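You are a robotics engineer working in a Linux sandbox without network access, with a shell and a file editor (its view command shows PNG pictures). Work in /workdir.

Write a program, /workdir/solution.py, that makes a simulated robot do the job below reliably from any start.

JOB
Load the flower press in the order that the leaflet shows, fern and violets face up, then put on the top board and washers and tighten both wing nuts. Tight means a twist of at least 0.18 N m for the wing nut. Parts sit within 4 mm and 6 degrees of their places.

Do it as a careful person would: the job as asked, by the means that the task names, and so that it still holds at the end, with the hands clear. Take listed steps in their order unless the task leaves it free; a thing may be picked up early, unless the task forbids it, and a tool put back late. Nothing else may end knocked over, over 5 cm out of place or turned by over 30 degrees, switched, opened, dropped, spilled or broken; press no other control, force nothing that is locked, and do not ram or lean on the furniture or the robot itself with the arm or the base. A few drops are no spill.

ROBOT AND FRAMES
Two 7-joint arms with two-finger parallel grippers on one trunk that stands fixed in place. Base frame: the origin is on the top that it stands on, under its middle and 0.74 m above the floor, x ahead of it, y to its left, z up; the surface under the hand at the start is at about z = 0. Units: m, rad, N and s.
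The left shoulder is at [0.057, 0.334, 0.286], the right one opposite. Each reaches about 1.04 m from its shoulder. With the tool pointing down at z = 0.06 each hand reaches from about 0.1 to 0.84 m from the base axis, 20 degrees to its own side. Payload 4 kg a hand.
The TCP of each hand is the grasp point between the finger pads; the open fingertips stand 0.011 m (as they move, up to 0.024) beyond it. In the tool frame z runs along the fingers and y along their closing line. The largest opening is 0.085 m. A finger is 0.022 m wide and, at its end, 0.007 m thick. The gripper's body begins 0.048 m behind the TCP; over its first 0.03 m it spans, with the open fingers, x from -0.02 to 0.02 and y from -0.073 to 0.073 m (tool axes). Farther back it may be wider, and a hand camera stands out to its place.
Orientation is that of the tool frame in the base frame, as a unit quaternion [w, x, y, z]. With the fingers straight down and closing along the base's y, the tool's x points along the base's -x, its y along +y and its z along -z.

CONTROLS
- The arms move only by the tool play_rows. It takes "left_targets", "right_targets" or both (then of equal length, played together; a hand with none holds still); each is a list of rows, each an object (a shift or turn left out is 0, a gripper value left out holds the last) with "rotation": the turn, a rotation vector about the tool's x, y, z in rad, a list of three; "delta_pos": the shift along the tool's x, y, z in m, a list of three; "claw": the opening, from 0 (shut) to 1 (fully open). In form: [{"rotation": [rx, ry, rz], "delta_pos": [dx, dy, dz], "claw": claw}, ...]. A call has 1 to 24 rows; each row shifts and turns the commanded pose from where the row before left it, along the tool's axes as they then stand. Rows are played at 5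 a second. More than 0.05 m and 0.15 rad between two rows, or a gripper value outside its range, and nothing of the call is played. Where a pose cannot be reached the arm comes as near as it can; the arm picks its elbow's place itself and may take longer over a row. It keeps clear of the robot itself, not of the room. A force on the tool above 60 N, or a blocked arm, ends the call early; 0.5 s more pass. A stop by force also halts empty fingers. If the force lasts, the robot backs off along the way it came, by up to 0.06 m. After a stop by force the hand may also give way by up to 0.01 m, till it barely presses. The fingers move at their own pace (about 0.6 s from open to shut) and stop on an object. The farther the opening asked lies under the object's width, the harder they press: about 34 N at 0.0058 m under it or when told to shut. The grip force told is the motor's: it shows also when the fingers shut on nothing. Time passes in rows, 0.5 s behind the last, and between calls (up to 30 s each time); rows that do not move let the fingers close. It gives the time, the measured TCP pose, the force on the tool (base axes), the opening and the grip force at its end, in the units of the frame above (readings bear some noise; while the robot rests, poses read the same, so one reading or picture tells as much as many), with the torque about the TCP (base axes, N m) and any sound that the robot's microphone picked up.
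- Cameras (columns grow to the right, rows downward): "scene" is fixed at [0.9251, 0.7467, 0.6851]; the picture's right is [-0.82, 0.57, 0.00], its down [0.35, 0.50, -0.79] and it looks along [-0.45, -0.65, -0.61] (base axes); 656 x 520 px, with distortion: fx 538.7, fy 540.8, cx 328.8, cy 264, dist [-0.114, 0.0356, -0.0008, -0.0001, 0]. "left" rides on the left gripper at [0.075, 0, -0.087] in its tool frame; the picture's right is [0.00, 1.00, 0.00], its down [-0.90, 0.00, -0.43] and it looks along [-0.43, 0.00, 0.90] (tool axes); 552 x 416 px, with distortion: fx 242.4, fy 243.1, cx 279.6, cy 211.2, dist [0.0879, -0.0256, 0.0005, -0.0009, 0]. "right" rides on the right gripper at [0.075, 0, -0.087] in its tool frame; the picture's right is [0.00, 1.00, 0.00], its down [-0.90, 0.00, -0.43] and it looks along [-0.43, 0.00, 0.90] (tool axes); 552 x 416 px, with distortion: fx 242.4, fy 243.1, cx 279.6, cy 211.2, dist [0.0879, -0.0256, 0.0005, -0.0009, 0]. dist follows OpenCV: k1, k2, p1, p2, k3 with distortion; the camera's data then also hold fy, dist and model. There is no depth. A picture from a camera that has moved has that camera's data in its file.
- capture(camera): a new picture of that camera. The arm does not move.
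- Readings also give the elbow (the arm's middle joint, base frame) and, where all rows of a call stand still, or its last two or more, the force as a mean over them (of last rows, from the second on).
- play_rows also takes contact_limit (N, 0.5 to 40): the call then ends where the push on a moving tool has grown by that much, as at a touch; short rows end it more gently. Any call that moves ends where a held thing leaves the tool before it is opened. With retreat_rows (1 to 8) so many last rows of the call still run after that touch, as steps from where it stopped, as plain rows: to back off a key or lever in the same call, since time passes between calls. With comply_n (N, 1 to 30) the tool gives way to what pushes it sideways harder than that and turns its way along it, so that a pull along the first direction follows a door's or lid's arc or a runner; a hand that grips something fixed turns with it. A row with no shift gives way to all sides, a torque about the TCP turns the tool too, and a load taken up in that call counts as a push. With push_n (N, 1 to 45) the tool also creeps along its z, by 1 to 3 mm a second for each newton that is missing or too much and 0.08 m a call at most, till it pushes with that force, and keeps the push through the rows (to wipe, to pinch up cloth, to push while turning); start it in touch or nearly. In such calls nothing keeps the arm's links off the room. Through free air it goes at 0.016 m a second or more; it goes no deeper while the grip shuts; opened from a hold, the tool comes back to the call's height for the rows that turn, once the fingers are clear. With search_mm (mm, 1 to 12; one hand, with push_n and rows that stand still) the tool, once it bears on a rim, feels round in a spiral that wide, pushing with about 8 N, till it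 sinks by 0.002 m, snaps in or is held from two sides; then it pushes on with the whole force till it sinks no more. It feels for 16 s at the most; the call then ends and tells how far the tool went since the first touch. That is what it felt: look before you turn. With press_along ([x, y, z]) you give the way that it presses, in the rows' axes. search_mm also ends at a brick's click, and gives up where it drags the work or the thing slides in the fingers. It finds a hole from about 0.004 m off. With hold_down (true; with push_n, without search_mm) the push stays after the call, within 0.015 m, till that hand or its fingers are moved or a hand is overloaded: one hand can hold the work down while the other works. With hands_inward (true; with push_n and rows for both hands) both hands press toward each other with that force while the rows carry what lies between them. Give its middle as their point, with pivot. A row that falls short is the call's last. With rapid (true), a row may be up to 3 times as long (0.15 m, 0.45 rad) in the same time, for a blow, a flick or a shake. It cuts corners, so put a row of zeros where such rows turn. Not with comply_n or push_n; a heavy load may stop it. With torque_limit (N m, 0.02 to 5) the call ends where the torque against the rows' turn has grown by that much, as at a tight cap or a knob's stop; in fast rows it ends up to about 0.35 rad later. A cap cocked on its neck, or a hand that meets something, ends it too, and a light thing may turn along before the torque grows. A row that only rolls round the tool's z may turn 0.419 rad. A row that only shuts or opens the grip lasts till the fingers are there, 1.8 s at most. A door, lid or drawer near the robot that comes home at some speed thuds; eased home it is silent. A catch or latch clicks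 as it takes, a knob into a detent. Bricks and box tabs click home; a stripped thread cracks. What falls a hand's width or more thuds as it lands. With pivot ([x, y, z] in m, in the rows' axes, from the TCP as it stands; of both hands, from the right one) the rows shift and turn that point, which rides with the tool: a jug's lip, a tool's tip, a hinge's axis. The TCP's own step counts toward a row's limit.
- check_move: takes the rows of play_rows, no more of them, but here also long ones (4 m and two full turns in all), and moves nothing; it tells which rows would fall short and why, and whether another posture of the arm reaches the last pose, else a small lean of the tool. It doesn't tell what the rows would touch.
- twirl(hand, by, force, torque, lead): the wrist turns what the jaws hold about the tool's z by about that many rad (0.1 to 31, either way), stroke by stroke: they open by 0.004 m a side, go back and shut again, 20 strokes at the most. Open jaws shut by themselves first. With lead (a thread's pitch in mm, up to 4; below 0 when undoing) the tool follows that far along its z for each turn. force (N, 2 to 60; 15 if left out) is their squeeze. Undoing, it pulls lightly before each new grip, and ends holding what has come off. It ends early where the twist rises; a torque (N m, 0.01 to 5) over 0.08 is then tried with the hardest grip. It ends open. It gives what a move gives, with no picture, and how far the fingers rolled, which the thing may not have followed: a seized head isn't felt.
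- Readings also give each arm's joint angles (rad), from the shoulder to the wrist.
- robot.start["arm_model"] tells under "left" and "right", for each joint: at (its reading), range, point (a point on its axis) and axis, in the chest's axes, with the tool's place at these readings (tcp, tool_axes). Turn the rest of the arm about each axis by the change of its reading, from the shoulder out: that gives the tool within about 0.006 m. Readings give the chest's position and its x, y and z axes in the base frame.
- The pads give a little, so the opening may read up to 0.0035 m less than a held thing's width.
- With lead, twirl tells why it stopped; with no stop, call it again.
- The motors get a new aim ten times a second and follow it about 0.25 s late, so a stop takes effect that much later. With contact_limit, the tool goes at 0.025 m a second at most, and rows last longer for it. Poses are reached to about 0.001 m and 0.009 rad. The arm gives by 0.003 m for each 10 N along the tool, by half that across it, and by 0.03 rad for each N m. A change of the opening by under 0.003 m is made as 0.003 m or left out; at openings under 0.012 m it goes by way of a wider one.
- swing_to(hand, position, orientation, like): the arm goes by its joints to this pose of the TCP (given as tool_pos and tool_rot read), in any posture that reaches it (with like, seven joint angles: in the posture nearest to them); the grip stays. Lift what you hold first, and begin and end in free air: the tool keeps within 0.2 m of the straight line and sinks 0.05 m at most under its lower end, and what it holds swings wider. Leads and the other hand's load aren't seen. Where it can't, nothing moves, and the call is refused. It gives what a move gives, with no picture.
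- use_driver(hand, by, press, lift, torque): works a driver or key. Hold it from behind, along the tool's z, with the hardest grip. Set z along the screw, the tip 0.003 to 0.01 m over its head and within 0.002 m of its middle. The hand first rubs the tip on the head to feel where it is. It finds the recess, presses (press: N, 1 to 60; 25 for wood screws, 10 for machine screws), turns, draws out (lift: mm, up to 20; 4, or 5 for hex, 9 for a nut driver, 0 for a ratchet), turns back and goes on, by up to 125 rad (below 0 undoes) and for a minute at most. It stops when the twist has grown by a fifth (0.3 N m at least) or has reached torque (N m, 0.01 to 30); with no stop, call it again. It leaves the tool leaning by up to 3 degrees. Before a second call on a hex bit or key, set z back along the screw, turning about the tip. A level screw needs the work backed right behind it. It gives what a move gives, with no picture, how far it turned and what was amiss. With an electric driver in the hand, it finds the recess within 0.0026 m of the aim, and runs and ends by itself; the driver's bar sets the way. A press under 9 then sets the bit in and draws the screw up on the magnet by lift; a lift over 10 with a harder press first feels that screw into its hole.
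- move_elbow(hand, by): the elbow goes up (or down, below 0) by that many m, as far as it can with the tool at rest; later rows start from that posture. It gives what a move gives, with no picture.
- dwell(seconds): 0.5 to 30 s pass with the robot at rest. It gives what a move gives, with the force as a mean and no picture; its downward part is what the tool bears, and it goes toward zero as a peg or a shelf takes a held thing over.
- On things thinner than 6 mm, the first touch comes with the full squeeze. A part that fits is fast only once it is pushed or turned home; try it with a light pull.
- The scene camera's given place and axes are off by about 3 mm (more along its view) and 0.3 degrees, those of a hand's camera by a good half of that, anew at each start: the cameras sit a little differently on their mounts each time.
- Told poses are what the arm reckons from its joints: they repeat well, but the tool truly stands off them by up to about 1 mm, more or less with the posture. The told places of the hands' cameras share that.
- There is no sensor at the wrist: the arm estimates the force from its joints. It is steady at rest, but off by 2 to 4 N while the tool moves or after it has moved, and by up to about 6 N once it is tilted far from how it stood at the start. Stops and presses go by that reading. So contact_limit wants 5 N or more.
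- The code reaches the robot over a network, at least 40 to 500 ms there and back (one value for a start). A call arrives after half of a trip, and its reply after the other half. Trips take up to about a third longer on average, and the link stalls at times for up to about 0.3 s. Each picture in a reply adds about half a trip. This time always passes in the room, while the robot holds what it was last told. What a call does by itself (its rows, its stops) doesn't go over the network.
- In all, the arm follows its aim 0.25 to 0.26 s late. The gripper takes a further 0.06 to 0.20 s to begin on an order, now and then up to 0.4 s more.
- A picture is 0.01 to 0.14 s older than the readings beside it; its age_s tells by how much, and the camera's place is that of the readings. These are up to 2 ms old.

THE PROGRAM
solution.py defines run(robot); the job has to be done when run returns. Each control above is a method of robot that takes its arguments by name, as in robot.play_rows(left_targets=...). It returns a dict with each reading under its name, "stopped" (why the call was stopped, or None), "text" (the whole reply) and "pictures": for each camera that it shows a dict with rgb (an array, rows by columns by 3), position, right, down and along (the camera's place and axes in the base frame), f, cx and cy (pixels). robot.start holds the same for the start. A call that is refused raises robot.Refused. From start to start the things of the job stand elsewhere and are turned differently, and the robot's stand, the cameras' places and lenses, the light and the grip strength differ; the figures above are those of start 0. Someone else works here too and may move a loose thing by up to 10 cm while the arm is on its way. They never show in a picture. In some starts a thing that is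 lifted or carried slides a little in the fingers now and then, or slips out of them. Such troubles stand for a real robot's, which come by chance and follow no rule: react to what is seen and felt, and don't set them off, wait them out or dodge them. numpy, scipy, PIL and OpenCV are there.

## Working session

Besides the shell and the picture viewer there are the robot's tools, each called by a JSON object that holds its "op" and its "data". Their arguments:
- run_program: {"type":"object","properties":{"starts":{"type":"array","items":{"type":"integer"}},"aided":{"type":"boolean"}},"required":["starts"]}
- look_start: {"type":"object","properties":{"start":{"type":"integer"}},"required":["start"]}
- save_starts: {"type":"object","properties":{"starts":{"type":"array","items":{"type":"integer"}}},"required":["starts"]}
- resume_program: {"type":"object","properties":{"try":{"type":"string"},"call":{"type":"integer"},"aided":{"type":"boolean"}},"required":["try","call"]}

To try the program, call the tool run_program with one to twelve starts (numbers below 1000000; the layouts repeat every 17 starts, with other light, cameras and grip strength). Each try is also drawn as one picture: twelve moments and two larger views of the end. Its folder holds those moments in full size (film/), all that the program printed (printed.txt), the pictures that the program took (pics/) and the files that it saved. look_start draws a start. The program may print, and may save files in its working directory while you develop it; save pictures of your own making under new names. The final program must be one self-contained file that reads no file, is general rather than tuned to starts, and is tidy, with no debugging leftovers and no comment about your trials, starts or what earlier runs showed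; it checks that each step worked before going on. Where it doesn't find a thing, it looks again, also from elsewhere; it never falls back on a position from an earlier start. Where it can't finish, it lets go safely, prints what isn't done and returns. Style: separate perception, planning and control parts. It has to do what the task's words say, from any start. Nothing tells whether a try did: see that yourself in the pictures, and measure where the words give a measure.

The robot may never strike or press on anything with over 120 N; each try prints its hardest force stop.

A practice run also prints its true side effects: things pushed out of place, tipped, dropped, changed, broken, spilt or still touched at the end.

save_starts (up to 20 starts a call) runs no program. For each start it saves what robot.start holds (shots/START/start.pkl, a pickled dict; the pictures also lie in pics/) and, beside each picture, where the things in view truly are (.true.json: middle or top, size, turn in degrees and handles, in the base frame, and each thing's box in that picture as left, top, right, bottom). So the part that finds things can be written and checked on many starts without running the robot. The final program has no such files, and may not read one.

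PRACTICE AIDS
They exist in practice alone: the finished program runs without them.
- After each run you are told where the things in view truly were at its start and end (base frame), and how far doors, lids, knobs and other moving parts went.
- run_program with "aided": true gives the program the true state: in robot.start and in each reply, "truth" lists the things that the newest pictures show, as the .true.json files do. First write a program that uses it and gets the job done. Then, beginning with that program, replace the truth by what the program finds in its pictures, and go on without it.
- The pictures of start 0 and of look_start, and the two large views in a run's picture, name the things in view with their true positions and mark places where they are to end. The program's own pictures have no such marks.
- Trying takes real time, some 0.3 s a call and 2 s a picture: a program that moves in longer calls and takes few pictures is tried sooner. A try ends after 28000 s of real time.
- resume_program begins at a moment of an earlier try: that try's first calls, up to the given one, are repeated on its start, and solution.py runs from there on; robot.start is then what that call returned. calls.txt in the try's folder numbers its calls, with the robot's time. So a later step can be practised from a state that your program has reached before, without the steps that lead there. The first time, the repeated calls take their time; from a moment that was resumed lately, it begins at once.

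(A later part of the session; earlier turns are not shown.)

```bash
cd /workdir && cat src/40_scout.py && cat src/21_grasps.py
```

```text
# ======================================================================================
# The job: looking for things
# ======================================================================================

SURVEY_SPOTS = [np.array([x, y, 0.0]) for x in (0.45, 0.2, 0.7) for y in (0.0, 0.32, -0.32)]
ALL_YAWS = np.radians(np.arange(0, 360, 15))


def apart(a, b):
    return np.linalg.norm((a.position - b.position)[:2])


class Scout:
    """Moves the cameras to find things, and keeps the layout up to date."""

    def __init__(self, robot, arms, layout):
        self.robot, self.arms, self.layout = robot, arms, layout
        self.brass = []                 # washers and nuts that still lie about

    def view_of(self, target, distance):
        options = [Option(arm, [viewpoint(target, distance, yaw, pitch)], cost=20 * abs(pitch - 0.3))
                   for arm in self.arms for yaw in ALL_YAWS[::2] for pitch in (0.44, 0.2, -0.1)]
        return begin(ranked(options)).arm.look()

    def overviews(self, near=SURVEY_SPOTS[0]):
        """Yields pictures of the table: the scene camera's, then the hands' from one place after another."""
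        for arm in self.arms:
            arm.park()
        yield View(self.robot.capture(camera="scene")["pictures"]["scene"])
        for spot in sorted(SURVEY_SPOTS, key=lambda spot: np.linalg.norm(spot - near)):
            with suppress(NoWay):
                yield self.view_of(spot, 0.40 + 0.5 * self.layout.floor)

    def survey(self):
        """Finds the leaflet, the racks, the press and the layers. Returns the layers' order."""
        layout, order = self.layout, None
        kinds = [kind for kind, count in LAYER_COUNT.items() for _ in range(count)]
        for view in self.overviews():
            if order is None:
                leaflet = find_leaflet(view)
                if leaflet.score > 0.65:
                    layout.leaflet, layout.floor = leaflet, 0.0
                    reading, doubt = read_leaflet(view, leaflet, kinds)
                    order = reading if doubt < 3.5 else None
            self.note_boxes(view)
            if order and layout.press and len(layout.racks) == 2:
                return order
        raise Trouble("the leaflet, the press or a rack is not to be seen")

    def note_boxes(self, view):
        layout = self.layout
        for rack in find_boxes(view, layout.leaflet, "rack", RACK_SIZE[2], 2, (*LAYER_SIZE, "wood", "dark")):
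            if rack.score > 0.68 and all(apart(rack, known) > 0.2 for known in layout.racks):
                layout.racks.append(fit_box([view], rack))
        if layout.press is None:
            for press in find_boxes(view, layout.leaflet, "press base", BASE_SIZE[2], 3):
                if press.score > 0.68 and not self.rack_under(press):
                    layout.press = fit_box([view], press)
                    break
        for kind, count in LAYER_COUNT.items():
            for layer in find_boxes(view, layout.leaflet, kind, RAIL_TOP + LAYER_SIZE[kind][2], count + 2):
                known = [other for other in layout.layers if other.kind == kind]
                if (layer.score > 0.5 and self.rack_under(layer) and len(known) < count
                        and all(apart(layer, other) > 0.04 for other in layout.layers)):
                    layer = fit_box([view], layer)
                    layout.layers += [layer] if layer.score > 0.4 else []
        for rack in layout.racks:
            if sum(rack.to_local(layer.position)[0] for layer in layout.layers if self.rack_under(layer) is rack) < 0:
                rack.axes = rack.axes @ turn_z(np.pi)

    def rack_under(self, thing):
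        return next((rack for rack in self.layout.racks
                     if (np.abs(rack.to_local(thing.position)[:2]) < np.array(RACK_SIZE[:2]) / 2).all()), None)

    def calibrate(self, arm):
        """Learns how a hand's camera sits, by looking at the press from two opposite sides."""
        for _ in range(3):
            press = self.layout.press
            lookouts = [press_lookout(press, press.yaw + turned) for turned in (0, np.pi)] + cross_lookouts(press)[:2]
            option = begin(ranked([Option(arm, [a, b], cost=30 * np.cos(a[3] - b[3]))
                                   for a, b in itertools.permutations(lookouts, 2)]))
            views = [arm.look()]
            arm.travel(option.free[1])
            views.append(arm.look())
            found = [recognise_box([view], self.layout.leaflet, press, LYING + [0, 0, 0.005, 0, 0, 0]) for view in views]
            if all(found) and apart(*found) < 0.012:
                guess = Body.level(*found[1].position[:2], BASE_SIZE[2], found[1].yaw, press.kind)
                arm.mount = fit_mount(views, guess)
                self.layout.press = fit_box(views, guess)
                return
            self.search_press()
        raise Trouble("the press base is not to be seen from close by")

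    def search_press(self):
        layout = self.layout
        for view in self.overviews(layout.press.position):
            found = find_boxes(view, layout.leaflet, "press base", BASE_SIZE[2], 3, map(material_of, layout.stack))
            found = [press for press in found if press.score > 0.55 and apart(press, layout.press) < 0.15]
            if found:
                layout.press = Body.level(*found[0].position, layout.press.yaw + wrap(found[0].yaw - layout.press.yaw, np.pi),
                                          "press base")
                return
        raise Trouble("the press is not to be seen")

    def measure_press(self, view):
        """Updates the press's place from a view from above. Returns whether the view was good for that."""
        layout, before = self.layout, self.layout.press
        closed = "top board" in layout.stack

        def fitted(guess):
            layout.press = Body.level(*guess.position, before.yaw + wrap(guess.yaw - before.yaw, np.pi), before.kind)
            covered = layout.nut_spaces() if closed else [corners_of(layout.top_of_press)] * bool(layout.stack)
            guess = Body(layout.press.position, layout.press.axes, "closed press" if closed else before.kind)
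            press = fit_box([view.behind(*covered)], guess, LYING + [0, 0, 0.0005, 0, 0, 0], 0.006)
            layout.press = Body.level(*press.position[:2], BASE_SIZE[2], press.yaw, before.kind, press.score)
            return press.score > 0.6

        if fitted(before):
            return apart(layout.press, before) < 0.004 or fitted(layout.press)
        nearby = find_boxes(view, layout.leaflet, before.kind, BASE_SIZE[2], 2, map(material_of, layout.stack))
        if not any(apart(guess, before) < 0.14 and fitted(guess) for guess in nearby):
            layout.press = before
        return False

    def locate_press(self):
        """Measures the press with an empty hand's camera. Returns the last view."""
        layout = self.layout
        for _ in range(4):
            before = layout.press
            view = begin(ranked([Option(arm, [press_lookout(before, before.yaw + turned)], gap=0.07)
                                 for arm in self.arms for turned in (0, np.pi)])).arm.look()
            if self.measure_press(view):
                return view
            if layout.press is before:
                self.search_press()
        raise Trouble("the press is not to be seen from close by")

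    def note_stacked(self, view, kind):
        """Adds a layer of this kind to the stack if the view shows it lying flat on top. Returns whether it does."""
        layout, press = self.layout, self.layout.press
        layout.stack.append(kind)
        check = has_its_colour if kind == "top board" else lies_at
        if self.measure_press(view) and check(view, layout.top_of_press):
            return True
        layout.stack.pop()
        layout.press = press
        return False

    def pinpoint_stud(self, view, end, has_washer):
        """Corrects the closed press's place by a close view of one stud, or of the washer on it."""
        layout = self.layout
        guess = stud = layout.seat("stud", STUD_TOP, end)
        if has_washer:
            guess = layout.seat("washer", layout.stack_top, end)
            patch = Patch(view.behind(corners_of(stud)), middle_of(guess))
        else:
            patch = Patch(view, middle_of(stud), steel_evidence)
        found = refine_brass([patch], guess, np.array([0.001, 0.001, 0, 0, 0, 0]))
        if found.score > 0.4 and apart(found, guess) < 0.0025:
            layout.press.position = layout.press.position + found.position - guess.position
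        return found

    def search_layer(self, kind, near):
        """Yields places where a layer of this kind may lie, other than in the stack."""
        layout, tried = self.layout, []
        for view in self.overviews(near):
            for layer in find_boxes(view, layout.leaflet, kind, RAIL_TOP, LAYER_COUNT[kind] + 2):
                on_press = apart(layer, layout.press) < 0.03 and abs(wrap(layer.yaw - layout.press.yaw, np.pi)) < 0.2
                stacked = on_press and material_of(kind) in ["wood", *layout.stack][-1:]
                if layer.score > 0.45 and not stacked and all(apart(layer, other) > 0.02 for other in tried):
                    tried.append(layer)
                    yield fit_box([view], layer)

    def note_brass(self, view):
        """Adds the brass things that this view shows away from the press. Returns the new ones."""
        fresh = [spot for spot in find_brass(view, self.layout.leaflet)
                 if spot.score > 0.4 and all(apart(spot, known) > 0.02 for known in self.brass)
                 and min(np.linalg.norm(np.cross(stud - 0.01 * UP - view.eye, unit(spot.position - view.eye)))
                         for stud in studs_of(self.layout.press)) > 0.02
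                 and box_distance(spot.position, self.layout.press, [0.06, 0.03, 0.03]) > 0]
        self.brass += fresh
        return fresh

    def survey_racks(self):
        """Measures the emptied racks from close by and notes the brass parts on and round them."""
        for index, rack in enumerate(self.layout.racks):
            with suppress(NoWay):
                view = self.view_of(rack.to_world([-0.05, 0, 0]), 0.36)
                rack = fit_box([view], rack, reach=0.02)
                if rack.score > 0.4:
                    self.layout.racks[index] = rack
                self.note_brass(view)

    def search_brass(self, kind, near):
        """Yields places where a washer or a wing nut may lie, the likeliest first."""
        def likeliest(spots):
            return sorted(spots, key=lambda spot: (spot.kind != kind) - spot.score + np.linalg.norm(spot.position - near))

        yield from likeliest([spot for spot in self.brass if spot.kind == kind])
        for view in self.overviews(near):
            yield from likeliest(self.note_brass(view))
            yield from likeliest([spot for spot in self.brass if spot.kind == kind])


# ======================================================================================
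# Planning: grasps and places to set things down
# ======================================================================================

POINTING_DOWN = np.diag([-1.0, 1.0, -1.0])
TIP_CLEARANCE = 0.001
PITCH_RANGE = np.radians([-42, 60])     # beyond it the hand's body or camera would meet the table
LEVEL_WINGS = np.radians(9)             # a steeper nut twists out of a grasp on its wing tips
TIP_BITE = 0.009                        # how far the fingertips reach past a nut's wing tips
FOOT_GRIP = 0.017                       # from a nut's foot to where a pad bears on both its wings
SELF_RIGHTING = np.radians(24)          # a nut that is let go within this of upright stands up


@dataclass
class Grasp:
    pose: np.ndarray
    width: float
    opening: float
    cost: float = 0.0
    feel: bool = False                  # whether the fingertips have to find the ground by touch
    pinch: float = 0.0                  # how far up the thing's own axis the pads have it between them
    sweep: np.ndarray = None            # if given, the open fingers only push the thing along this way


def fingertip_points(*gaps):
    """Points on the lower edges of both fingers at these openings, in tool axes."""
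    return np.array([(x, side * (gap / 2 + out), fingertip_depth(gap) - back) for gap in gaps for side in (1, -1)
                     for x in (-PAD_HALF_WIDTH, 0, PAD_HALF_WIDTH)
                     for out, back in ((0, 0), (0.007, 0), (0, 0.012), (0.010, 0.012), (0.013, 0.025))])


def clear_of_ground(grasp, layout, but=None):
    """Lifts a grasp till the fingers, open or shut, are above the ground. Returns by how much."""
    points = tool_frame(grasp.pose).to_world(fingertip_points(*np.linspace(grasp.width, grasp.opening, 3)))
    lift = max(0.0, TIP_CLEARANCE - (points[:, 2] - layout.ground_height(points, but)).min())
    grasp.pose = raised(grasp.pose, lift)
    return lift


def flat_grasps(thing, width, underside, offsets, yaws, layout):
    """Grasps across a flat thing, with the fingertips a little under it where there is room."""
    grasps = []
    for yaw, offset, spare in itertools.product(yaws, offsets, (0.016, 0.008)):
        frame = thing.moved(np.zeros(3), yaw * UP)
        depth = underside + 0.0045 - fingertip_depth(width)
        grasp = Grasp(tool_pose(frame.to_world([-offset, 0, -depth]), frame.axes @ POINTING_DOWN), width, width + spare)
        lift = clear_of_ground(grasp, layout, thing)
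        grasp.cost = 4000 * lift + 500 * abs(offset - offsets[0]) + 8 * (spare < 0.01)
        grasp.feel = lift > 0.003 + underside / 2
        if lift < 0.0045 + max(underside, WASHER_THICKNESS):
            grasps.append(grasp)
    return grasps


def layer_grasps(layer, layout):
    """The top board is taken a little off its middle, so that the camera sees its end."""
    length, width, thickness = LAYER_SIZE[layer.kind]
    offsets = (length - LAYER_SIZE["vent card"][0]) / 2 + np.array([0, 0.015, 0.03])
    return flat_grasps(layer, width, thickness, offsets, (0, np.pi), layout)


def washer_grasps(washer, layout):
    return flat_grasps(washer, 2 * WASHER_RADIUS, 0.0, [0.0], np.radians(np.arange(0, 360, 15)), layout)


def upright_pitch(held):
    """The tool's pitch at which a nut that is held by its wing tips stands upright."""
    return np.arctan2(held.axes[0, 2], -held.axes[2, 2])


def by_its_foot(held):
    return abs(held.axes[1, 2]) > 0.7


def tip_grasps(nut, layout):
    """Grasps on both wing tips, if these are level. For a lying nut the hand leans the way that stands it up."""
    if abs(nut.axes[2, 0]) > np.sin(LEVEL_WINGS):
        return []
    upright, depth, grasps = nut.tilt < 0.1, fingertip_depth(NUT_SPAN), []
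    tips = nut.to_world([[side * NUT_SPAN / 2, 0, WING_TIP_HEIGHT] for side in (1, -1)])
    pitches = np.radians(np.arange(-20, 21, 10) if upright else np.arange(-40, 41, 10))
    offsets = [0.0] if upright else np.arange(-7.5, 8, 1.5) / 1000
    for side, pitch, offset in itertools.product((1, -1), pitches, offsets):
        pose = np.array([*tips.mean(axis=0), nut.yaw + side * np.pi / 2, pitch, 0])
        pose = shifted(pose, -tool_axes(pose) @ [offset, 0, depth - TIP_BITE])
        grasp = Grasp(pose, NUT_SPAN, NUT_SPAN + 0.011, pinch=WING_TIP_HEIGHT)
        clear_of_ground(grasp, layout)
        frame = tool_frame(grasp.pose)
        on_pads = frame.to_local(tips)
        margin = min(depth - on_pads[:, 2].max(), PAD_HALF_WIDTH - np.abs(on_pads[:, 0]).max())
        needed = upright_pitch(nut.seen_from(frame))
        left_over = abs(needed - np.clip(needed, *PITCH_RANGE))
        if margin > 0.0012:
            grasp.cost = 150 * abs(needed) if upright else 70 + 20 * (left_over > SELF_RIGHTING)
            grasp.cost += 150 * max(0.0, 1 - margin / 0.005) ** 2 + 500 * abs(offset)
            grasps.append(grasp)
    return grasps


def foot_grasps(nut, layout):
    """Grasps on a nut that lies on its side, between its foot and the hollow of its wings."""
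    if abs(nut.tilt - np.pi / 2) > 0.27:
        return []
    slope, depth, grasps = np.arcsin(nut.axes[2, 0]), fingertip_depth(FOOT_GRIP), []
    contacts = nut.to_world([(side * PAD_HALF_WIDTH, 0, FOOT_GRIP) for side in (1, -1)] + [(0, 0, 0)])
    for side, skew, spare in itertools.product((1, -1), (0, -0.15, 0.15), (0.013, 0.009)):
        yaw = np.arctan2(*(side * nut.axes[1::-1, 2])) - np.pi / 2
        pitch = skew - slope * np.sign(heading(yaw) @ nut.axes[:, 0])
        pose = np.array([*nut.to_world(FOOT_GRIP / 2 * UP), yaw, pitch, 0])
        grasp = Grasp(backed(pose, depth - 0.005), FOOT_GRIP, FOOT_GRIP + spare, pinch=FOOT_GRIP / 2)
        clear_of_ground(grasp, layout)
        margin = depth - tool_frame(grasp.pose).to_local(contacts)[:, 2].max()
        if margin > 0.0008:
            grasp.cost = 60 * max(0.0, 1 - margin / 0.004) ** 2 + 8 * (spare < 0.01) + 50 * abs(skew)
            grasps.append(grasp)
    return grasps


def sweeps(nut, layout):
    """Ways to push a nut with one finger from an awkward place onto open, level ground."""
    middle, opening, ways = middle_of(nut), 0.06, []
    for bearing, distance in itertools.product(np.radians(np.arange(0, 360, 20)), (0.025, 0.045)):
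        along = heading(bearing)
        goal = middle + distance * along
        track = layout.ground_height(np.linspace(middle, goal, 6))
        if np.ptp(layout.ground_height(goal + np.vstack([ring(0.031, 0), ring(0.016, 0)]))) or np.diff(track).max() > 0:
            continue
        strain = min(reach_strain(side, np.array([*goal, 0, 0, 0])) for side in SIDES.values())
        for side, pitch in itertools.product((1, -1), (0, 0.3, -0.3, 0.6, -0.6)):
            pose = np.array([*(middle + 0.005 * along), bearing + side * np.pi / 2, pitch, 0])
            pose = shifted(pose, -tool_axes(pose) @ [-0.006 * np.sign(pitch), 0, fingertip_depth(opening)] - 0.01 * UP)
            push = (distance + 0.012) * along
            passes = [Grasp(shifted(pose, share * push), opening, opening) for share in np.linspace(0, 1, 6)]
            lift = max(clear_of_ground(grasp, layout) for grasp in passes)
            if lift < 0.0135 + PAD_HALF_WIDTH * abs(np.sin(pitch)) / 2:
                cost = 200 + 4000 * lift + 300 * distance + 3 * strain
                ways.append(Grasp(raised(pose, lift), opening, opening, cost, sweep=push))
    return ways


def nut_grasps(nut, layout):
    return tip_grasps(nut, layout) + foot_grasps(nut, layout) + sweeps(nut, layout)


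def tip_hold(held):
    """How a nut that one hand holds by its foot is to sit in the other hand, whose camera faces the first."""
    across = np.array([np.sign(held.axes[2, 1]), 0, 0])
    depth = fingertip_depth(NUT_SPAN) - TIP_BITE + WING_TIP_HEIGHT
    return Body(depth * UP, np.column_stack([np.cross(across, -UP), across, -UP]), held.kind)


def meeting_poses(giver_side):
    """(cost, pose) for the hand that takes a nut over in the air, each hand leaning to its own side."""
    return [(150 * z + 30 * abs(swing) + 40 * abs(pitch + 0.8), np.array([x, y, z, giver_side * np.pi / 2 + swing, pitch, 0]))
            for x, y, z in itertools.product((0.4, 0.5, 0.6), (-0.15, 0.0, 0.15), (0.11, 0.17, 0.26))
            for swing in (0, -0.5, 0.5) for pitch in (-0.8, -0.55, -1.05)]


def resting(pose, held, gap, layout):
    """This pose, lowered or lifted till the held thing or the fingers just clear the ground."""
    frame = tool_frame(pose)
    points = np.vstack([frame.to_world(fingertip_points(gap, gap + 0.012)), corners_of(held.carried_by(frame))])
    return raised(pose, 0.0003 - (points[:, 2] - layout.ground_height(points)).min())


def free_spots(layout, others, across=RAILS_MIDDLE, height=0.0):
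    """(place, yaw) on a line along each rack, clear of the layers and of these points."""
    spots = [(rack.to_world([across, y, height]), rack.yaw) for rack in layout.racks for y in (-0.123, -0.041, 0.041, 0.123)]
    taken = [layer.position for layer in layout.layers] + list(others)
    return [spot for spot in spots if all(np.linalg.norm(spot[0] - point) > 0.06 for point in taken)]


def flat_set_downs(held, layout, others):
    """(cost, pose) of ways to lay a layer across the rails, or a washer on one, where the fingers can take it again."""
    if held.kind == "washer":
        spots = [spot for side in (1, -1) for spot in free_spots(layout, others, RAILS_MIDDLE + side * RAIL_SPACING / 2)]
        yaws, top = (np.pi / 2, -np.pi / 2), RAIL_TOP
    else:
        spots, yaws, top = free_spots(layout, others), (0, np.pi), RAIL_TOP + LAYER_SIZE[held.kind][2]
    return [(0.0, pose_for(held, Body.level(*spot[:2], top, yaw + turned))) for spot, yaw in spots for turned in yaws]


def nut_set_downs(held, gap, layout, others):
    """(cost, pose) of ways to stand a held nut up, or else to lay it on its side."""
    needed = upright_pitch(held)
    reached = np.clip(needed, *PITCH_RANGE)
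    pitches = [(60 * abs(needed - pitch), pitch) for pitch in reached - np.sign(needed) * np.radians([0, 5, 10, 15])
               if abs(needed - pitch) < SELF_RIGHTING]
    pitches += [(60, needed - np.sign(needed) * np.pi / 2)] if abs(needed) > 0.8 else []
    if by_its_foot(held):
        pitches = [(0, 0.0)]
    options, spots = [], [spot for spot, _ in free_spots(layout, others)]
    for (cost, pitch), yaw, spot in itertools.product(pitches, np.radians(np.arange(0, 360, 20)), spots):
        pose = np.array([0, 0, 0, yaw, pitch, 0])
        pose = resting(shifted(pose, spot - tool_axes(pose) @ held.to_world(BRASS_MIDDLE["wing nut"])), held, gap, layout)
        fall = corners_of(held.carried_by(tool_frame(pose)))[:, 2].min() - spot[2]
        options.append((cost + 3000 * fall, pose))
    return options


def look_pairs(grasp_pose):
    """Pairs of poses for two views of what lies at a grasp, the second of them straight behind the grasp."""
    axes = tool_axes(grasp_pose)
    behind = backed(grasp_pose, 0.065)
    shifts = [axes @ shift for shift in ([-0.07, 0, -0.005], [-0.045, 0.06, -0.005], [-0.045, -0.06, -0.005])]
    return [[shifted(behind, [*shift[:2], max(shift[2], 0.0)]), behind] for shift in shifts]


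def press_lookout(press, yaw):
    """A pose along the press from which the hand sees both its sides and at least one end."""
    return np.array([*press.position[:2], TRAVEL_HEIGHT, yaw, 0, 0])


def cross_lookouts(press):
    """Poses across the press, from which the hand sees both its ends past a held layer."""
    return [np.array([*(press.position + back * heading(yaw))[:2], 0.15, yaw, 0, 0])
            for back in (CAMERA_OFFSET[0], 0.045) for yaw in (press.yaw + np.pi / 2, press.yaw - np.pi / 2)]


def holding_grasps(layout, stud):
    """Grasps across the top board at the far end from a stud, with the hand leaning away from it."""
    away = unit((layout.press.position - stud) * [1, 1, 0])
    width, grasps = LAYER_SIZE["top board"][1], []
    for turned, lean, along in itertools.product((0, np.pi), np.radians([35, 28, 21, 14]), (0.084, 0.068)):
        yaw = layout.press.yaw + turned
        pose = np.array([0, 0, 0, yaw, lean * np.sign(heading(yaw) @ away), 0])
        pad = (layout.press.position + along * away) * [1, 1, 0] + (layout.stack_top - 0.006) * UP
        pose = shifted(pose, pad - tool_axes(pose)[:, 2] * (fingertip_depth(width) - 0.006))
        grasps.append(Grasp(pose, width, width + 0.02, 30 * abs(lean - 0.55) + 300 * (0.084 - along)))
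    return grasps


def turning_sweep(side, stud):
    """Capsules round an arm that turns a nut on this stud."""
    pose = np.array([*(stud + 0.012 * UP), 0, 0, 0])
    elbow, wrist = (joint[0] for joint in reference_posture(side, pose[None])[:2])
    return [(stud + 0.05 * UP, stud + 0.09 * UP, 0.065), (stud + 0.11 * UP, stud + 0.17 * UP, 0.101),
            (stud, wrist, 0.047), (wrist, elbow, 0.047), (elbow, shoulder(side), 0.047)]
```

```bash
cd /workdir && cat src/20_planning.py && cat dev/exp2.py dev/trace.py dev/exp3.py dev/ed.py
```

```text
# ======================================================================================
# Planning: what the arms can reach, what they would touch, and the way between two poses
# ======================================================================================

UPPER_ARM, FOREARM, HAND_LENGTH = 0.421, 0.3145, 0.3095
REACH_RANGE = (0.262, 0.712)        # shoulder to wrist
WRIST_BEND_RANGE = (0.30, 1.95)
ROLL_OVERRUN = 0.35                 # the elbow's swing adds this much to the last joint's range
ROW_SHIFT, ROW_TURN, ROW_ROLL = 0.045, 0.14, 0.30
TRAVEL_HEIGHT = 0.115
HIGH_TRAVEL = 0.36


def shoulder(side):
    return np.array([0.058, 0.333 * side, 0.286])


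def hand_spheres(gap):
    """Spheres (x, y, z, radius) round the hand in tool axes; the first four are the fingers."""
    tip = fingertip_depth(gap)
    spheres = [(0, s * (gap / 2 + 0.003), tip - back, 0.012) for s in (1, -1) for back in (0.010, 0.030)]
    for s in (1, -1):
        spheres += [(0, s * (gap / 2 + 0.012), -0.035, 0.021), (0, s * (0.036 + 0.2 * gap), -0.062, 0.022),
                    (-0.039, s * 0.012, -0.096, 0.021), (0.060, s * 0.027, -0.153, 0.024)]
    spheres += [(0.080, 0, -0.099, 0.021), (0, 0, -0.100, 0.041), (0, 0, -0.135, 0.041)]
    spheres += [(0, 0, -back, 0.047) for back in (0.18, 0.22, 0.265, HAND_LENGTH)]
    return np.array(spheres)


def reference_posture(side, poses):
    """Elbow, wrist, reach, wrist bend and hand roll for these poses, with the elbow straight up."""
    axes = tool_axes(poses)
    along = axes[:, :, 2]
    wrist = poses[:, :3] - HAND_LENGTH * along
    reach = np.linalg.norm(wrist - shoulder(side), axis=1)
    out = unit(wrist - shoulder(side))
    span = np.clip(reach, 0.11, UPPER_ARM + FOREARM - 1e-4)
    ahead = (UPPER_ARM ** 2 - FOREARM ** 2 + span ** 2) / (2 * span)
    above = np.sqrt(np.maximum(UPPER_ARM ** 2 - ahead ** 2, 0))
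    elbow = shoulder(side) + out * ahead[:, None] + unit(UP - out * out[:, 2:]) * above[:, None]
    forearm = unit(wrist - elbow)
    bend = np.arccos(np.clip(np.sum(forearm * along, axis=1), -1, 1))
    hinge = unit(np.cross(forearm, along))
    roll = side * np.arctan2(-np.sum(np.cross(hinge, axes[:, :, 1]) * along, axis=1),
                             np.sum(hinge * axes[:, :, 1], axis=1))
    return elbow, wrist, reach, bend, roll


def reach_strain(side, pose):
    """A cost that grows where the arm is nearly stretched out or folded up."""
    reach = reference_posture(side, pose[None])[2][0]
    return 400 * max(0.0, reach - 0.66, 0.32 - reach)


def capsule_distance(points, a, b, radius):
    share = np.clip((points - a) @ (b - a) / max((b - a) @ (b - a), 1e-12), 0, 1)
    return np.linalg.norm(points - a - share[..., None] * (b - a), axis=-1) - radius


def box_distance(points, body, half_size):
    excess = np.abs(body.to_local(points)) - half_size
    return np.linalg.norm(np.maximum(excess, 0), axis=-1) + np.minimum(excess.max(axis=-1), 0)


def leaflet_distance(points, leaflet):
    """Distance to the wedge that the leaning leaflet and its foot take up."""
    on_sheet = leaflet.to_local(points)
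    back = -(points - leaflet.position) @ unit(leaflet.axes[:, 2] * [1, 1, 0])
    across = np.abs(on_sheet[..., 0]) - LEAFLET_WIDTH / 2
    profile = np.maximum.reduce([on_sheet[..., 2], on_sheet[..., 1] - LEAFLET_LENGTH, -back, back - 0.195,
                                 points[..., 2] - LEAFLET_LENGTH * np.cos(LEAFLET_LEAN)])
    return np.hypot(np.maximum(across, 0), np.maximum(profile, 0)) + np.minimum(np.maximum(across, profile), 0)


@dataclass
class Layout:
    """What is known of the table, as far as the hands have to keep clear of it."""
    press: Body = None
    leaflet: Body = None
    racks: list = field(default_factory=list)
    layers: list = field(default_factory=list)      # those that still lie about
    stack: list = field(default_factory=list)       # the kinds of those on the press
    pegs: list = field(default_factory=list)        # the tops of the washers' pegs
    floor: float = 0.0                              # the hands stay above this height

    @property
    def stack_top(self):
        return BASE_SIZE[2] + sum(LAYER_SIZE[kind][2] - SETTLING for kind in self.stack)

    @property
    def top_of_press(self):
        if not self.stack:
            return self.press
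        return Body.level(*self.press.position[:2], self.stack_top, self.press.yaw, self.stack[-1])

    def seat(self, kind, underside, end=None, turned=0.0):
        """The pose of a layer over both studs, or of a brass part over the one at that end."""
        if kind in LAYER_SIZE:
            return Body.level(*self.press.position[:2], underside + LAYER_SIZE[kind][2], self.press.yaw + turned, kind)
        return Body.level(*studs_of(self.press)[end][:2], underside, self.press.yaw + turned, kind)

    def nut_spaces(self):
        """The corners of the space that a wing nut takes up on each stud, however it is turned."""
        space = np.vstack([ring(WASHER_RADIUS, self.stack_top - STUD_TOP), ring(NUT_SPAN / 2, NUT_HEIGHT - FREE_RUN)])
        return [stud + space for stud in studs_of(self.press)]

    def settled(self, part, eye):
        """A brass part as seen from eye, put level if it nearly is, and moved along the ray onto what bears it."""
        part = Body(part.position, turn_z(part.yaw) if part.tilt < 0.15 else part.axes, part.kind, part.score)
        corners = corners_of(part)
        gaps = [(corners[:, 2] - self.ground_height(corners)).min()]
        gaps += [part.position[2] - PEG_COLLAR] * (part.kind == "washer")
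        gap, ray = min(gaps, key=abs), middle_of(part) - eye
        part.position = part.position - ray * gap / ray[2] * (abs(gap) < 0.0035)
        return part

    def ground_height(self, points, but=None):
        """The height of what lies under these points, but for one layer."""
        boxes = [(rack, RACK_SIZE) for rack in self.racks] + [(self.press, BASE_SIZE)]
        boxes += [(rack.moved([RAILS_MIDDLE + side * RAIL_SPACING / 2, 0, RAIL_TOP - RACK_SIZE[2]], np.zeros(3)),
                   (RAIL_WIDTH, RACK_SIZE[1])) for rack in self.racks for side in (1, -1)]
        boxes += [(layer, LAYER_SIZE[layer.kind]) for layer in self.layers if layer is not but]
        boxes += [(self.top_of_press, BOX_SIZE[self.top_of_press.kind])]
        boxes += [(Body(top, np.eye(3)), (0.011, 0.011)) for top in [*self.pegs, *studs_of(self.press)]]
        height = np.zeros(points.shape[:-1])
        for box, size in boxes:
            over = (np.abs(box.to_local(points)[..., :2]) < np.array(size[:2]) / 2 + 0.0008).all(axis=-1)
            height = np.maximum(height, over * box.position[2])
        return height


@dataclass
class Planner:
    """Plans for one arm, with the other arm standing still."""
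    side: int
    layout: Layout
    other_arm: list = field(default_factory=list)   # capsules (end, end, radius)
    gap: float = MAX_GAP
    load: float = 0.0                               # half the length of a carried layer

    def clearance(self, poses, at_work=False):
        """For each pose, the room that is left beyond the safety margins; negative is too near.

        At work, the fingers are meant to be among the things on the table and are not checked.
        """
        poses = np.atleast_2d(poses)
        spheres = hand_spheres(self.gap)
        if self.load:
            spheres = np.vstack([[(x, 0, 0.012, 0.032) for x in np.linspace(-1, 1, 4) * (self.load - 0.018)],
                                 spheres])
        fingers = 8 if self.load else 4
        hand = poses[:, None, :3] + np.einsum("nij,kj->nki", tool_axes(poses), spheres[:, :3])
        elbow, wrist = reference_posture(self.side, poses)[:2]
        root = shoulder(self.side)
        links = [wrist + share * (elbow - wrist) for share in (0.2, 0.4, 0.6, 0.8, 1.0)]
        links += [elbow + share * (root - elbow) for share in (0.25, 0.5)]
        points = np.concatenate([hand, np.stack(links, axis=1)], axis=1)
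        radii = np.concatenate([spheres[:, 3], np.full(len(links), 0.047)])

        room = np.full(points.shape[:2], np.inf)
        fixed = [(np.array([-0.01, 0, 0.0]), np.array([-0.01, 0, 0.06]), 0.058),
                 (np.array([-0.01, 0, 0.0]), np.array([-0.10, 0, 0.9]), 0.03)]
        for a, b, radius in fixed + self.other_arm:
            room = np.minimum(room, capsule_distance(points, a, b, radius) - 0.012)
        own = np.minimum(capsule_distance(hand, root * [1, 1, 0], root, 0.048),
                         [capsule_distance(h, root, e, 0.047) for h, e in zip(hand, elbow)])
        room[:, :len(spheres)] = np.minimum(room[:, :len(spheres)], own - 0.012)
        if self.layout.leaflet is not None:
            room = np.minimum(room, leaflet_distance(points, self.layout.leaflet) - 0.014)
        low = self.low_things(points) - 0.004
        low[:, :fingers if at_work else fingers - 4] = np.inf
        return (np.minimum(room, low) - radii).min(axis=1)

    def low_things(self, points):
        layout = self.layout
        distance = points[..., 2] - layout.floor
        for rack in layout.racks:
            distance = np.minimum(distance, box_distance(points, rack, [RACK_SIZE[0] / 2, RACK_SIZE[1] / 2, 0.008]))
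        for layer in layout.layers:
            distance = np.minimum(distance, box_distance(points, layer, np.array(LAYER_SIZE[layer.kind]) * [0.5, 0.5, 0]))
        if layout.press is not None:
            distance = np.minimum(distance, box_distance(points, layout.press, [0.098, 0.038, 0.030]))
            for stud in studs_of(layout.press):
                distance = np.minimum(distance, capsule_distance(points, stud - 0.02 * UP, stud, 0.012))
        return distance

    def in_reach(self, poses):
        _, _, reach, bend, _ = reference_posture(self.side, np.atleast_2d(poses))
        return ((reach > REACH_RANGE[0]) & (reach < REACH_RANGE[1])
                & (bend > WRIST_BEND_RANGE[0]) & (bend < WRIST_BEND_RANGE[1]))

    def allows(self, poses, at_work=False):
        """Whether the arm can take all these poses."""
        return bool(self.in_reach(poses).all() and self.clearance(poses, at_work).min() > 0)

    def effort(self, start, roll, goals):
        """About how many rows it takes from start, where the hand's roll is roll, through these goals.

        The roll runs from 0 to a full turn, which is the last joint's range.
        """
        rolls = reference_posture(self.side, np.array(goals))[4] % (2 * np.pi)
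        legs = np.diff([start, *goals], axis=0)
        swings = np.hypot(np.diff(rolls, prepend=roll), legs[:, 4])
        cramped = max(0.0, np.abs(rolls - np.pi).max() - 2.5)
        return np.maximum(np.linalg.norm(legs[:, :3], axis=1) / ROW_SHIFT, swings / ROW_TURN).sum() + 25 * cramped

    def passable(self, waypoints, roll, slack):
        poses = path_poses(waypoints, 0.025, 0.15)
        _, _, reach, bend, rolls = reference_posture(self.side, poses)
        rolls = np.unwrap(rolls)
        rolls += 2 * np.pi * np.round((roll - rolls[0]) / (2 * np.pi))
        limit = max(np.pi + ROLL_OVERRUN, abs(rolls[0] - np.pi) + 0.2)
        if np.abs(rolls - np.pi).max() > limit or abs(rolls[-1] - np.pi) > np.pi + ROLL_OVERRUN:
            return False
        if reach.min() < min(REACH_RANGE[0], reach[0]) - 0.005 or reach.max() > max(REACH_RANGE[1], reach[0]) + 0.005:
            return False
        if bend.min() < min(WRIST_BEND_RANGE[0], bend[0]) - 0.05 or bend.max() > WRIST_BEND_RANGE[1] + 0.05:
            return False
        return self.clearance(poses).min() > slack

    def routes(self, start, roll, goal):
        """Yields free ways from start to goal as lists of waypoints, the quickest first."""
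        slack = min(0.0, self.clearance(np.array([start, goal])).min() - 0.001)
        root = shoulder(self.side)
        options = []
        for winding in (-1, 0, 1):
            end = goal.copy()
            end[3] = start[3] + wrap(goal[3] - start[3]) + 2 * np.pi * winding
            bearing = [np.arctan2(*(pose[:2] - root[:2])[::-1]) for pose in (start, end)]
            end_roll = roll + self.side * (end[3] - start[3] - wrap(bearing[1] - bearing[0]))
            if abs(end_roll - np.pi) > np.pi + 1.6:
                continue
            cramped = 25 * max(0.0, abs(end_roll - np.pi) - 2.5)
            ways = [[]]
            for height in (TRAVEL_HEIGHT, 0.2, HIGH_TRAVEL):
                ways.append([raised(pose, max(0.0, height - pose[2])) for pose in (start, end)])
            level = max(start[2], end[2], TRAVEL_HEIGHT)
            for x, y, z in itertools.product((0.3, 0.42, 0.55), (-0.36, -0.18, 0.0, 0.18, 0.36), (level, HIGH_TRAVEL)):
                if np.hypot(x - root[0], y - root[1]) < 0.66:
                    early, late = np.array([x, y, z, start[3], 0, 0]), np.array([x, y, z, end[3], 0, 0])
                    ways += [[(early + late) / 2], [early], [late], [early, late]]
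                    ways.append([raised(start, z - start[2]), (early + late) / 2, raised(end, z - end[2])])
            options += [(path_rows([start, *way, end]) + cramped + 2 * len(way), [start, *way, end]) for way in ways]
        for _, waypoints in sorted(options, key=lambda option: option[0]):
            if self.passable(waypoints, roll, slack):
                yield waypoints[1:]


def studs_of(press):
    """The tops of both studs; the press's own point is the middle of its base's top."""
    return press.to_world([[s * STUD_OFFSET, 0, STUD_TOP - BASE_SIZE[2]] for s in (-1, 1)])


def leg_rows(a, b, shift=ROW_SHIFT, swing=ROW_TURN):
    tilting = np.abs(b[4:] - a[4:]).sum()
    return max(np.linalg.norm(b[:3] - a[:3]) / shift, np.hypot(b[3] - a[3], tilting) / swing)


def path_rows(waypoints):
    return sum(leg_rows(a, b) for a, b in zip(waypoints, waypoints[1:]))


def path_poses(waypoints, shift=ROW_SHIFT, swing=ROW_TURN):
    """The waypoints with evenly spaced poses between them."""
    poses = [waypoints[0][None]]
    for a, b in zip(waypoints, waypoints[1:]):
        steps = int(np.ceil(leg_rows(a, b, shift, swing) - 1e-6))
        poses.append(np.linspace(a, b, steps + 1)[1:])
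    return np.vstack(poses)


def viewpoint(target, distance, yaw, pitch):
    """The tool pose at which the hand's camera looks at target from that distance."""
    pose = np.array([0, 0, 0, yaw, pitch, 0.0])
    return shifted(pose, target - tool_axes(pose) @ (CAMERA_OFFSET + distance * CAMERA_AXIS))

def tq(w,n=6):
    z=[]
    for _ in range(n):
        w.call('dwell',seconds=0.5); z.append((w.reading('wrist_torque')[2],w.other.reading('wrist_torque')[2]))
    return np.round(np.mean(z,0),3).tolist(),np.round(np.std(z,0),3).tolist()
def tw(worker,torque,by=31):
    r=worker.call('twirl',hand=worker.name,by=by,force=15,torque=torque,lead=1.0); worker.command=worker.pose
    T('twirl',torque,'rolled',r['fingers rolled'],r['strokes'],r['stopped'],fmt(worker.pose),[k for k in r if not k.startswith(('left','right','chest'))],r['text'][r['text'].find('chest axes'):].replace('\n',' | ')[60:400])
    v=worker.look(); T([(t['centre'],t['yaw']) for t in LOG[-1][1].get('truth',[]) if t['name']=='wing nut']); return r
def turn_tight(self,worker):
    for k in range(5):
        if tw(worker,0.25)['stopped']: break
    if G.get('probe'):
        T('open',tq(worker)); worker.play([{'claw':0.0}]); worker.play([{},{}]); T('shut',worker.gap,tq(worker))
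        for k in range(5):
            worker.go(worker.command-[0,0,0,0.025,0,0]); T('step',k,round(np.degrees(worker.pose[3]),2),worker.gap,tq(worker))
        worker.let_go(); worker.command=worker.pose
        for t in (0.35,0.5,0.7,1.0,1.4): tw(worker,t,6)
Hands.turn_tight=turn_tight
def main_resume(robot):
    job=Job(robot); restore(job,STATE)
    job.persist(job.tighten,1)
    G['probe']=True
    job.persist(job.tighten,0)


# ---- dev tracing ----
import pickle, time, traceback, functools
np.set_printoptions(precision=1, suppress=True, linewidth=220)
LOG=[]; OUT=open('trace.txt','w'); G={}
def T(*a):
    print(f"{G['rd'].get('time_s',0):6.1f}",*a,file=OUT,flush=True)
def fmt(x):
    if isinstance(x,Body): return f"<{x.kind} {x.position*1000} y{np.degrees(x.yaw):.1f} t{np.degrees(x.tilt):.1f} r{np.degrees(np.arcsin(np.clip(x.axes[2,0],-1,1))):.0f} s{x.score:.2f}>"
    if isinstance(x,Arm): return x.name
    if isinstance(x,View): return f"V{getattr(x,'idx','')}"
    if isinstance(x,Option): return f"Opt({x.arm.name} {fmt(x.free[0])} c{x.cost:.0f})"
    if isinstance(x,Grasp): return f"Grasp({fmt(x.pose)} feel={x.feel} c{x.cost:.0f})"
    if isinstance(x,np.ndarray) and x.shape==(6,): return f"{x[:3]*1000}{np.degrees(x[3:])}"
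    if isinstance(x,(float,np.floating)): return f"{x:.4f}"
    if isinstance(x,(tuple,list)): return '('+','.join(fmt(i) for i in x)+')'
    if callable(x) or hasattr(x,'__next__'): return '..'
    return str(x)
def traced(owner,name,extra=None,args=True):
    f=globals()[name] if owner is None else getattr(owner,name)
    @functools.wraps(f)
    def g(*a,**k):
        A=' '.join(fmt(x) for x in a if not isinstance(x,(Hands,Scout,Job))) if args else ''
        try: r=f(*a,**k)
        except Trouble as e:
            T('!!',name,A,type(e).__name__,e); raise
        T(name,A,'->',fmt(r),extra(*a) if extra else ''); return r
    if owner is None: globals()[name]=g
    else: setattr(owner,name,g)
class Spy:
    def __init__(s,r): s.r=r; s.start=r.start; s.Refused=getattr(r,'Refused',Exception)
    def __getattr__(s,n):
        def f(**k):
            r=getattr(s.r,n)(**k)
            if n=='capture':
                LOG.append((k['camera'],r,{a:b for a,b in G['rd'].items() if a not in('pictures','truth','text','arm_model')}))
            elif n=='check_move':
                if 'every row' not in r['text']: T('   check:',r['text'][:200].replace('\n',' '))
            elif n!='play_rows' or 'search_mm' in k: T('   ',n,r.get('stopped'),r['text'][:r['text'].find('time_s')][:500].replace('\n',' '))
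            elif r.get('stopped') and 'as much as was asked' not in r['stopped']: T('    stop',r['stopped'][:150])
            G['calls']=G.get('calls',0)+1
            if 'microphone' in r['text'] or 'sound' in r['text'] or 'heard' in r['text']: T('    SOUND',[l for l in r['text'].split('\n') if 'sound' in l or 'heard' in l])
            return r
        return f
_look=Arm.look
def look(self):
    v=_look(self); v.idx=len(LOG)-1
    LOG[-1]+=(dict(mount=self.mount.copy(),gap=self.gap,tool=(v.tool.position,v.tool.axes),held=self.held and (self.held.position,self.held.axes,self.held.kind),press=(self.layout.press.position,self.layout.press.axes) if self.layout.press else None,stack=list(self.layout.stack)),)
    return v
Arm.look=look
def TRACE():
    traced(None,'begin',lambda *a:'',False)
    traced(Arm,'settle',lambda s,p:'err '+fmt(s.pose-s.near(p)))
    traced(Arm,'lower',lambda s,p,*a:'err '+fmt(s.pose-s.near(p))+' F'+str(s.reading('wrist_force')))
    traced(Arm,'shut',lambda s,w:f"gap {s.gap} F {s.reading('finger_force')} {fmt(s.pose)}"); traced(Arm,'sweep'); traced(Arm,'take_over'); traced(Arm,'hold',lambda s,*a:fmt(s.held)); traced(Arm,'feel_round',lambda s:fmt(s.pose)+' F'+str(s.reading('wrist_force')))
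    traced(Arm,'close_on',lambda s,g:f"gap {s.gap} F {s.reading('finger_force')} J {np.array(s.reading('joint angles'))}")
    traced(Scout,'survey',lambda s:fmt([s.layout.leaflet,s.layout.press,*s.layout.racks])+str(len(s.layout.layers)))
    traced(Scout,'calibrate',lambda s,a:str(a.mount*1000))
    traced(Scout,'measure_press',lambda s,v:fmt(s.layout.press))
    traced(Scout,'search_press'); traced(Scout,'note_stacked'); traced(Scout,'pinpoint_stud',lambda s,*a:fmt(s.layout.press)); traced(Scout,'note_brass')
    for n in ('measure_layer','measure_brass','seen_on_stud','put_aside','set_down','hand_over'): traced(Hands,n)
    traced(Hands,'watch_held',lambda s,a:fmt(a.held)+f" p{np.degrees(upright_pitch(a.held)):.1f}")
    traced(Hands,'lift',lambda s,a,*_:fmt(a.held),False)
    for n in ('load_layer','put_on_stud','tighten'): traced(Job,n,lambda *a:'======')
def plain(x):
    if isinstance(x,Body): return ('B',x.position.tolist(),x.axes.tolist(),x.kind,float(x.score))
    if isinstance(x,np.ndarray): return ('A',x.tolist())
    if isinstance(x,list): return [plain(i) for i in x]
    return x
def unplain(x):
    if isinstance(x,tuple): return Body(np.array(x[1]),np.array(x[2]),x[3],x[4]) if x[0]=='B' else np.array(x[1])
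    if isinstance(x,list): return [unplain(i) for i in x]
    return x
def state(job):
    return dict(layout={k:plain(v) for k,v in vars(job.layout).items()},brass=plain(job.scout.brass),
                arms=[{k:plain(getattr(a,k)) for k in ('offset','command','mount','held','parked')} for a in job.arms])
def restore(job,s):
    for k,v in s['layout'].items(): setattr(job.layout,k,unplain(v))
    job.scout.brass=unplain(s['brass'])
    for a,d in zip(job.arms,s['arms']):
        for k,v in d.items(): setattr(a,k,unplain(v))
STATES={}
_persist=Job.persist
def persist(self,step,*a):
    STATES[G.get('calls',0)]=state(self); T('@call',G.get('calls',0),step.__name__,*a); return _persist(self,step,*a)
Job.persist=persist
_init=Job.__init__
def init(self,robot):
    _init(self,robot); G['rd']=self.arms[0].readings; G['job']=self
Job.__init__=init
_run=run
def run(robot):
    G['rd']={}; TRACE(); t0=time.process_time()
    try: (G.get('main') or _run)(Spy(robot))
    except Exception: traceback.print_exc(file=OUT); print(traceback.format_exc()[-200:])
    finally:
        print('robot time',G['rd'].get('time_s'),'cpu',round(time.process_time()-t0),'pics',len(LOG)); OUT.flush()
        pickle.dump(LOG,open('log.pkl','wb')); pickle.dump(STATES,open('states.pkl','wb'))

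_free=free_spots
def main_right(robot):
    global free_spots
    free_spots=lambda layout,others,across=None,height=0.0:[s for s in [(rack.to_world([-0.095,y,0]),rack.yaw) for rack in layout.racks for y in (-0.125,-0.06,0,0.06,0.125)] if all(np.linalg.norm(s[0]-p)>0.055 for p in others)]
    job=Job(robot); job.prepare(); job.scout.survey_racks(); hands=job.hands
    lying=[np.array(t['centre']) for t in robot.start['truth'] if t['name']=='wing nut' and t['tilt']>30]
    for at in lying:
        job.scout.brass[:]=[b for b in job.scout.brass if np.linalg.norm((b.position-at)[:2])>0.025]
        spot=Body(at*[1,1,0]+[0,0,0.003],np.eye(3),'wing nut'); job.scout.brass.append(spot)
        try:
            for k in range(6):
                arm=hands.take_brass(spot,'wing nut'); p=upright_pitch(arm.held); foot=abs(arm.held.axes[1,2])>0.7
                print('foot' if foot else f'tip {round(np.degrees(p))}',arm.gap,end='; ')
                hands.put_aside(arm); spot=job.scout.brass[-1]
                if abs(p)<0.4 and not foot: break
        except Trouble as e:
            print('T',e); job.recover()
G['main']=lambda robot:(main_resume if robot.start['time_s']>1 else main_right)(robot)
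def sub(path,old,new,count=1):
    s=open(path).read(); assert s.count(old)>=1,(path,old[:60]); open(path,'w').write(s.replace(old,new,count))
def between(path,a,b,new):
    s=open(path).read(); i=s.index(a); j=s.index(b,i+1) if b else len(s); open(path,'w').write(s[:i]+new+s[j:])
C,P,B,PL,GR,CT,SC,SK,JB=('/workdir/src/'+n+'.py' for n in '00_common 10_perception 11_brass 20_planning 21_grasps 30_control 40_scout 41_skills 42_job'.split())
TR='/workdir/dev/trace.py'
```

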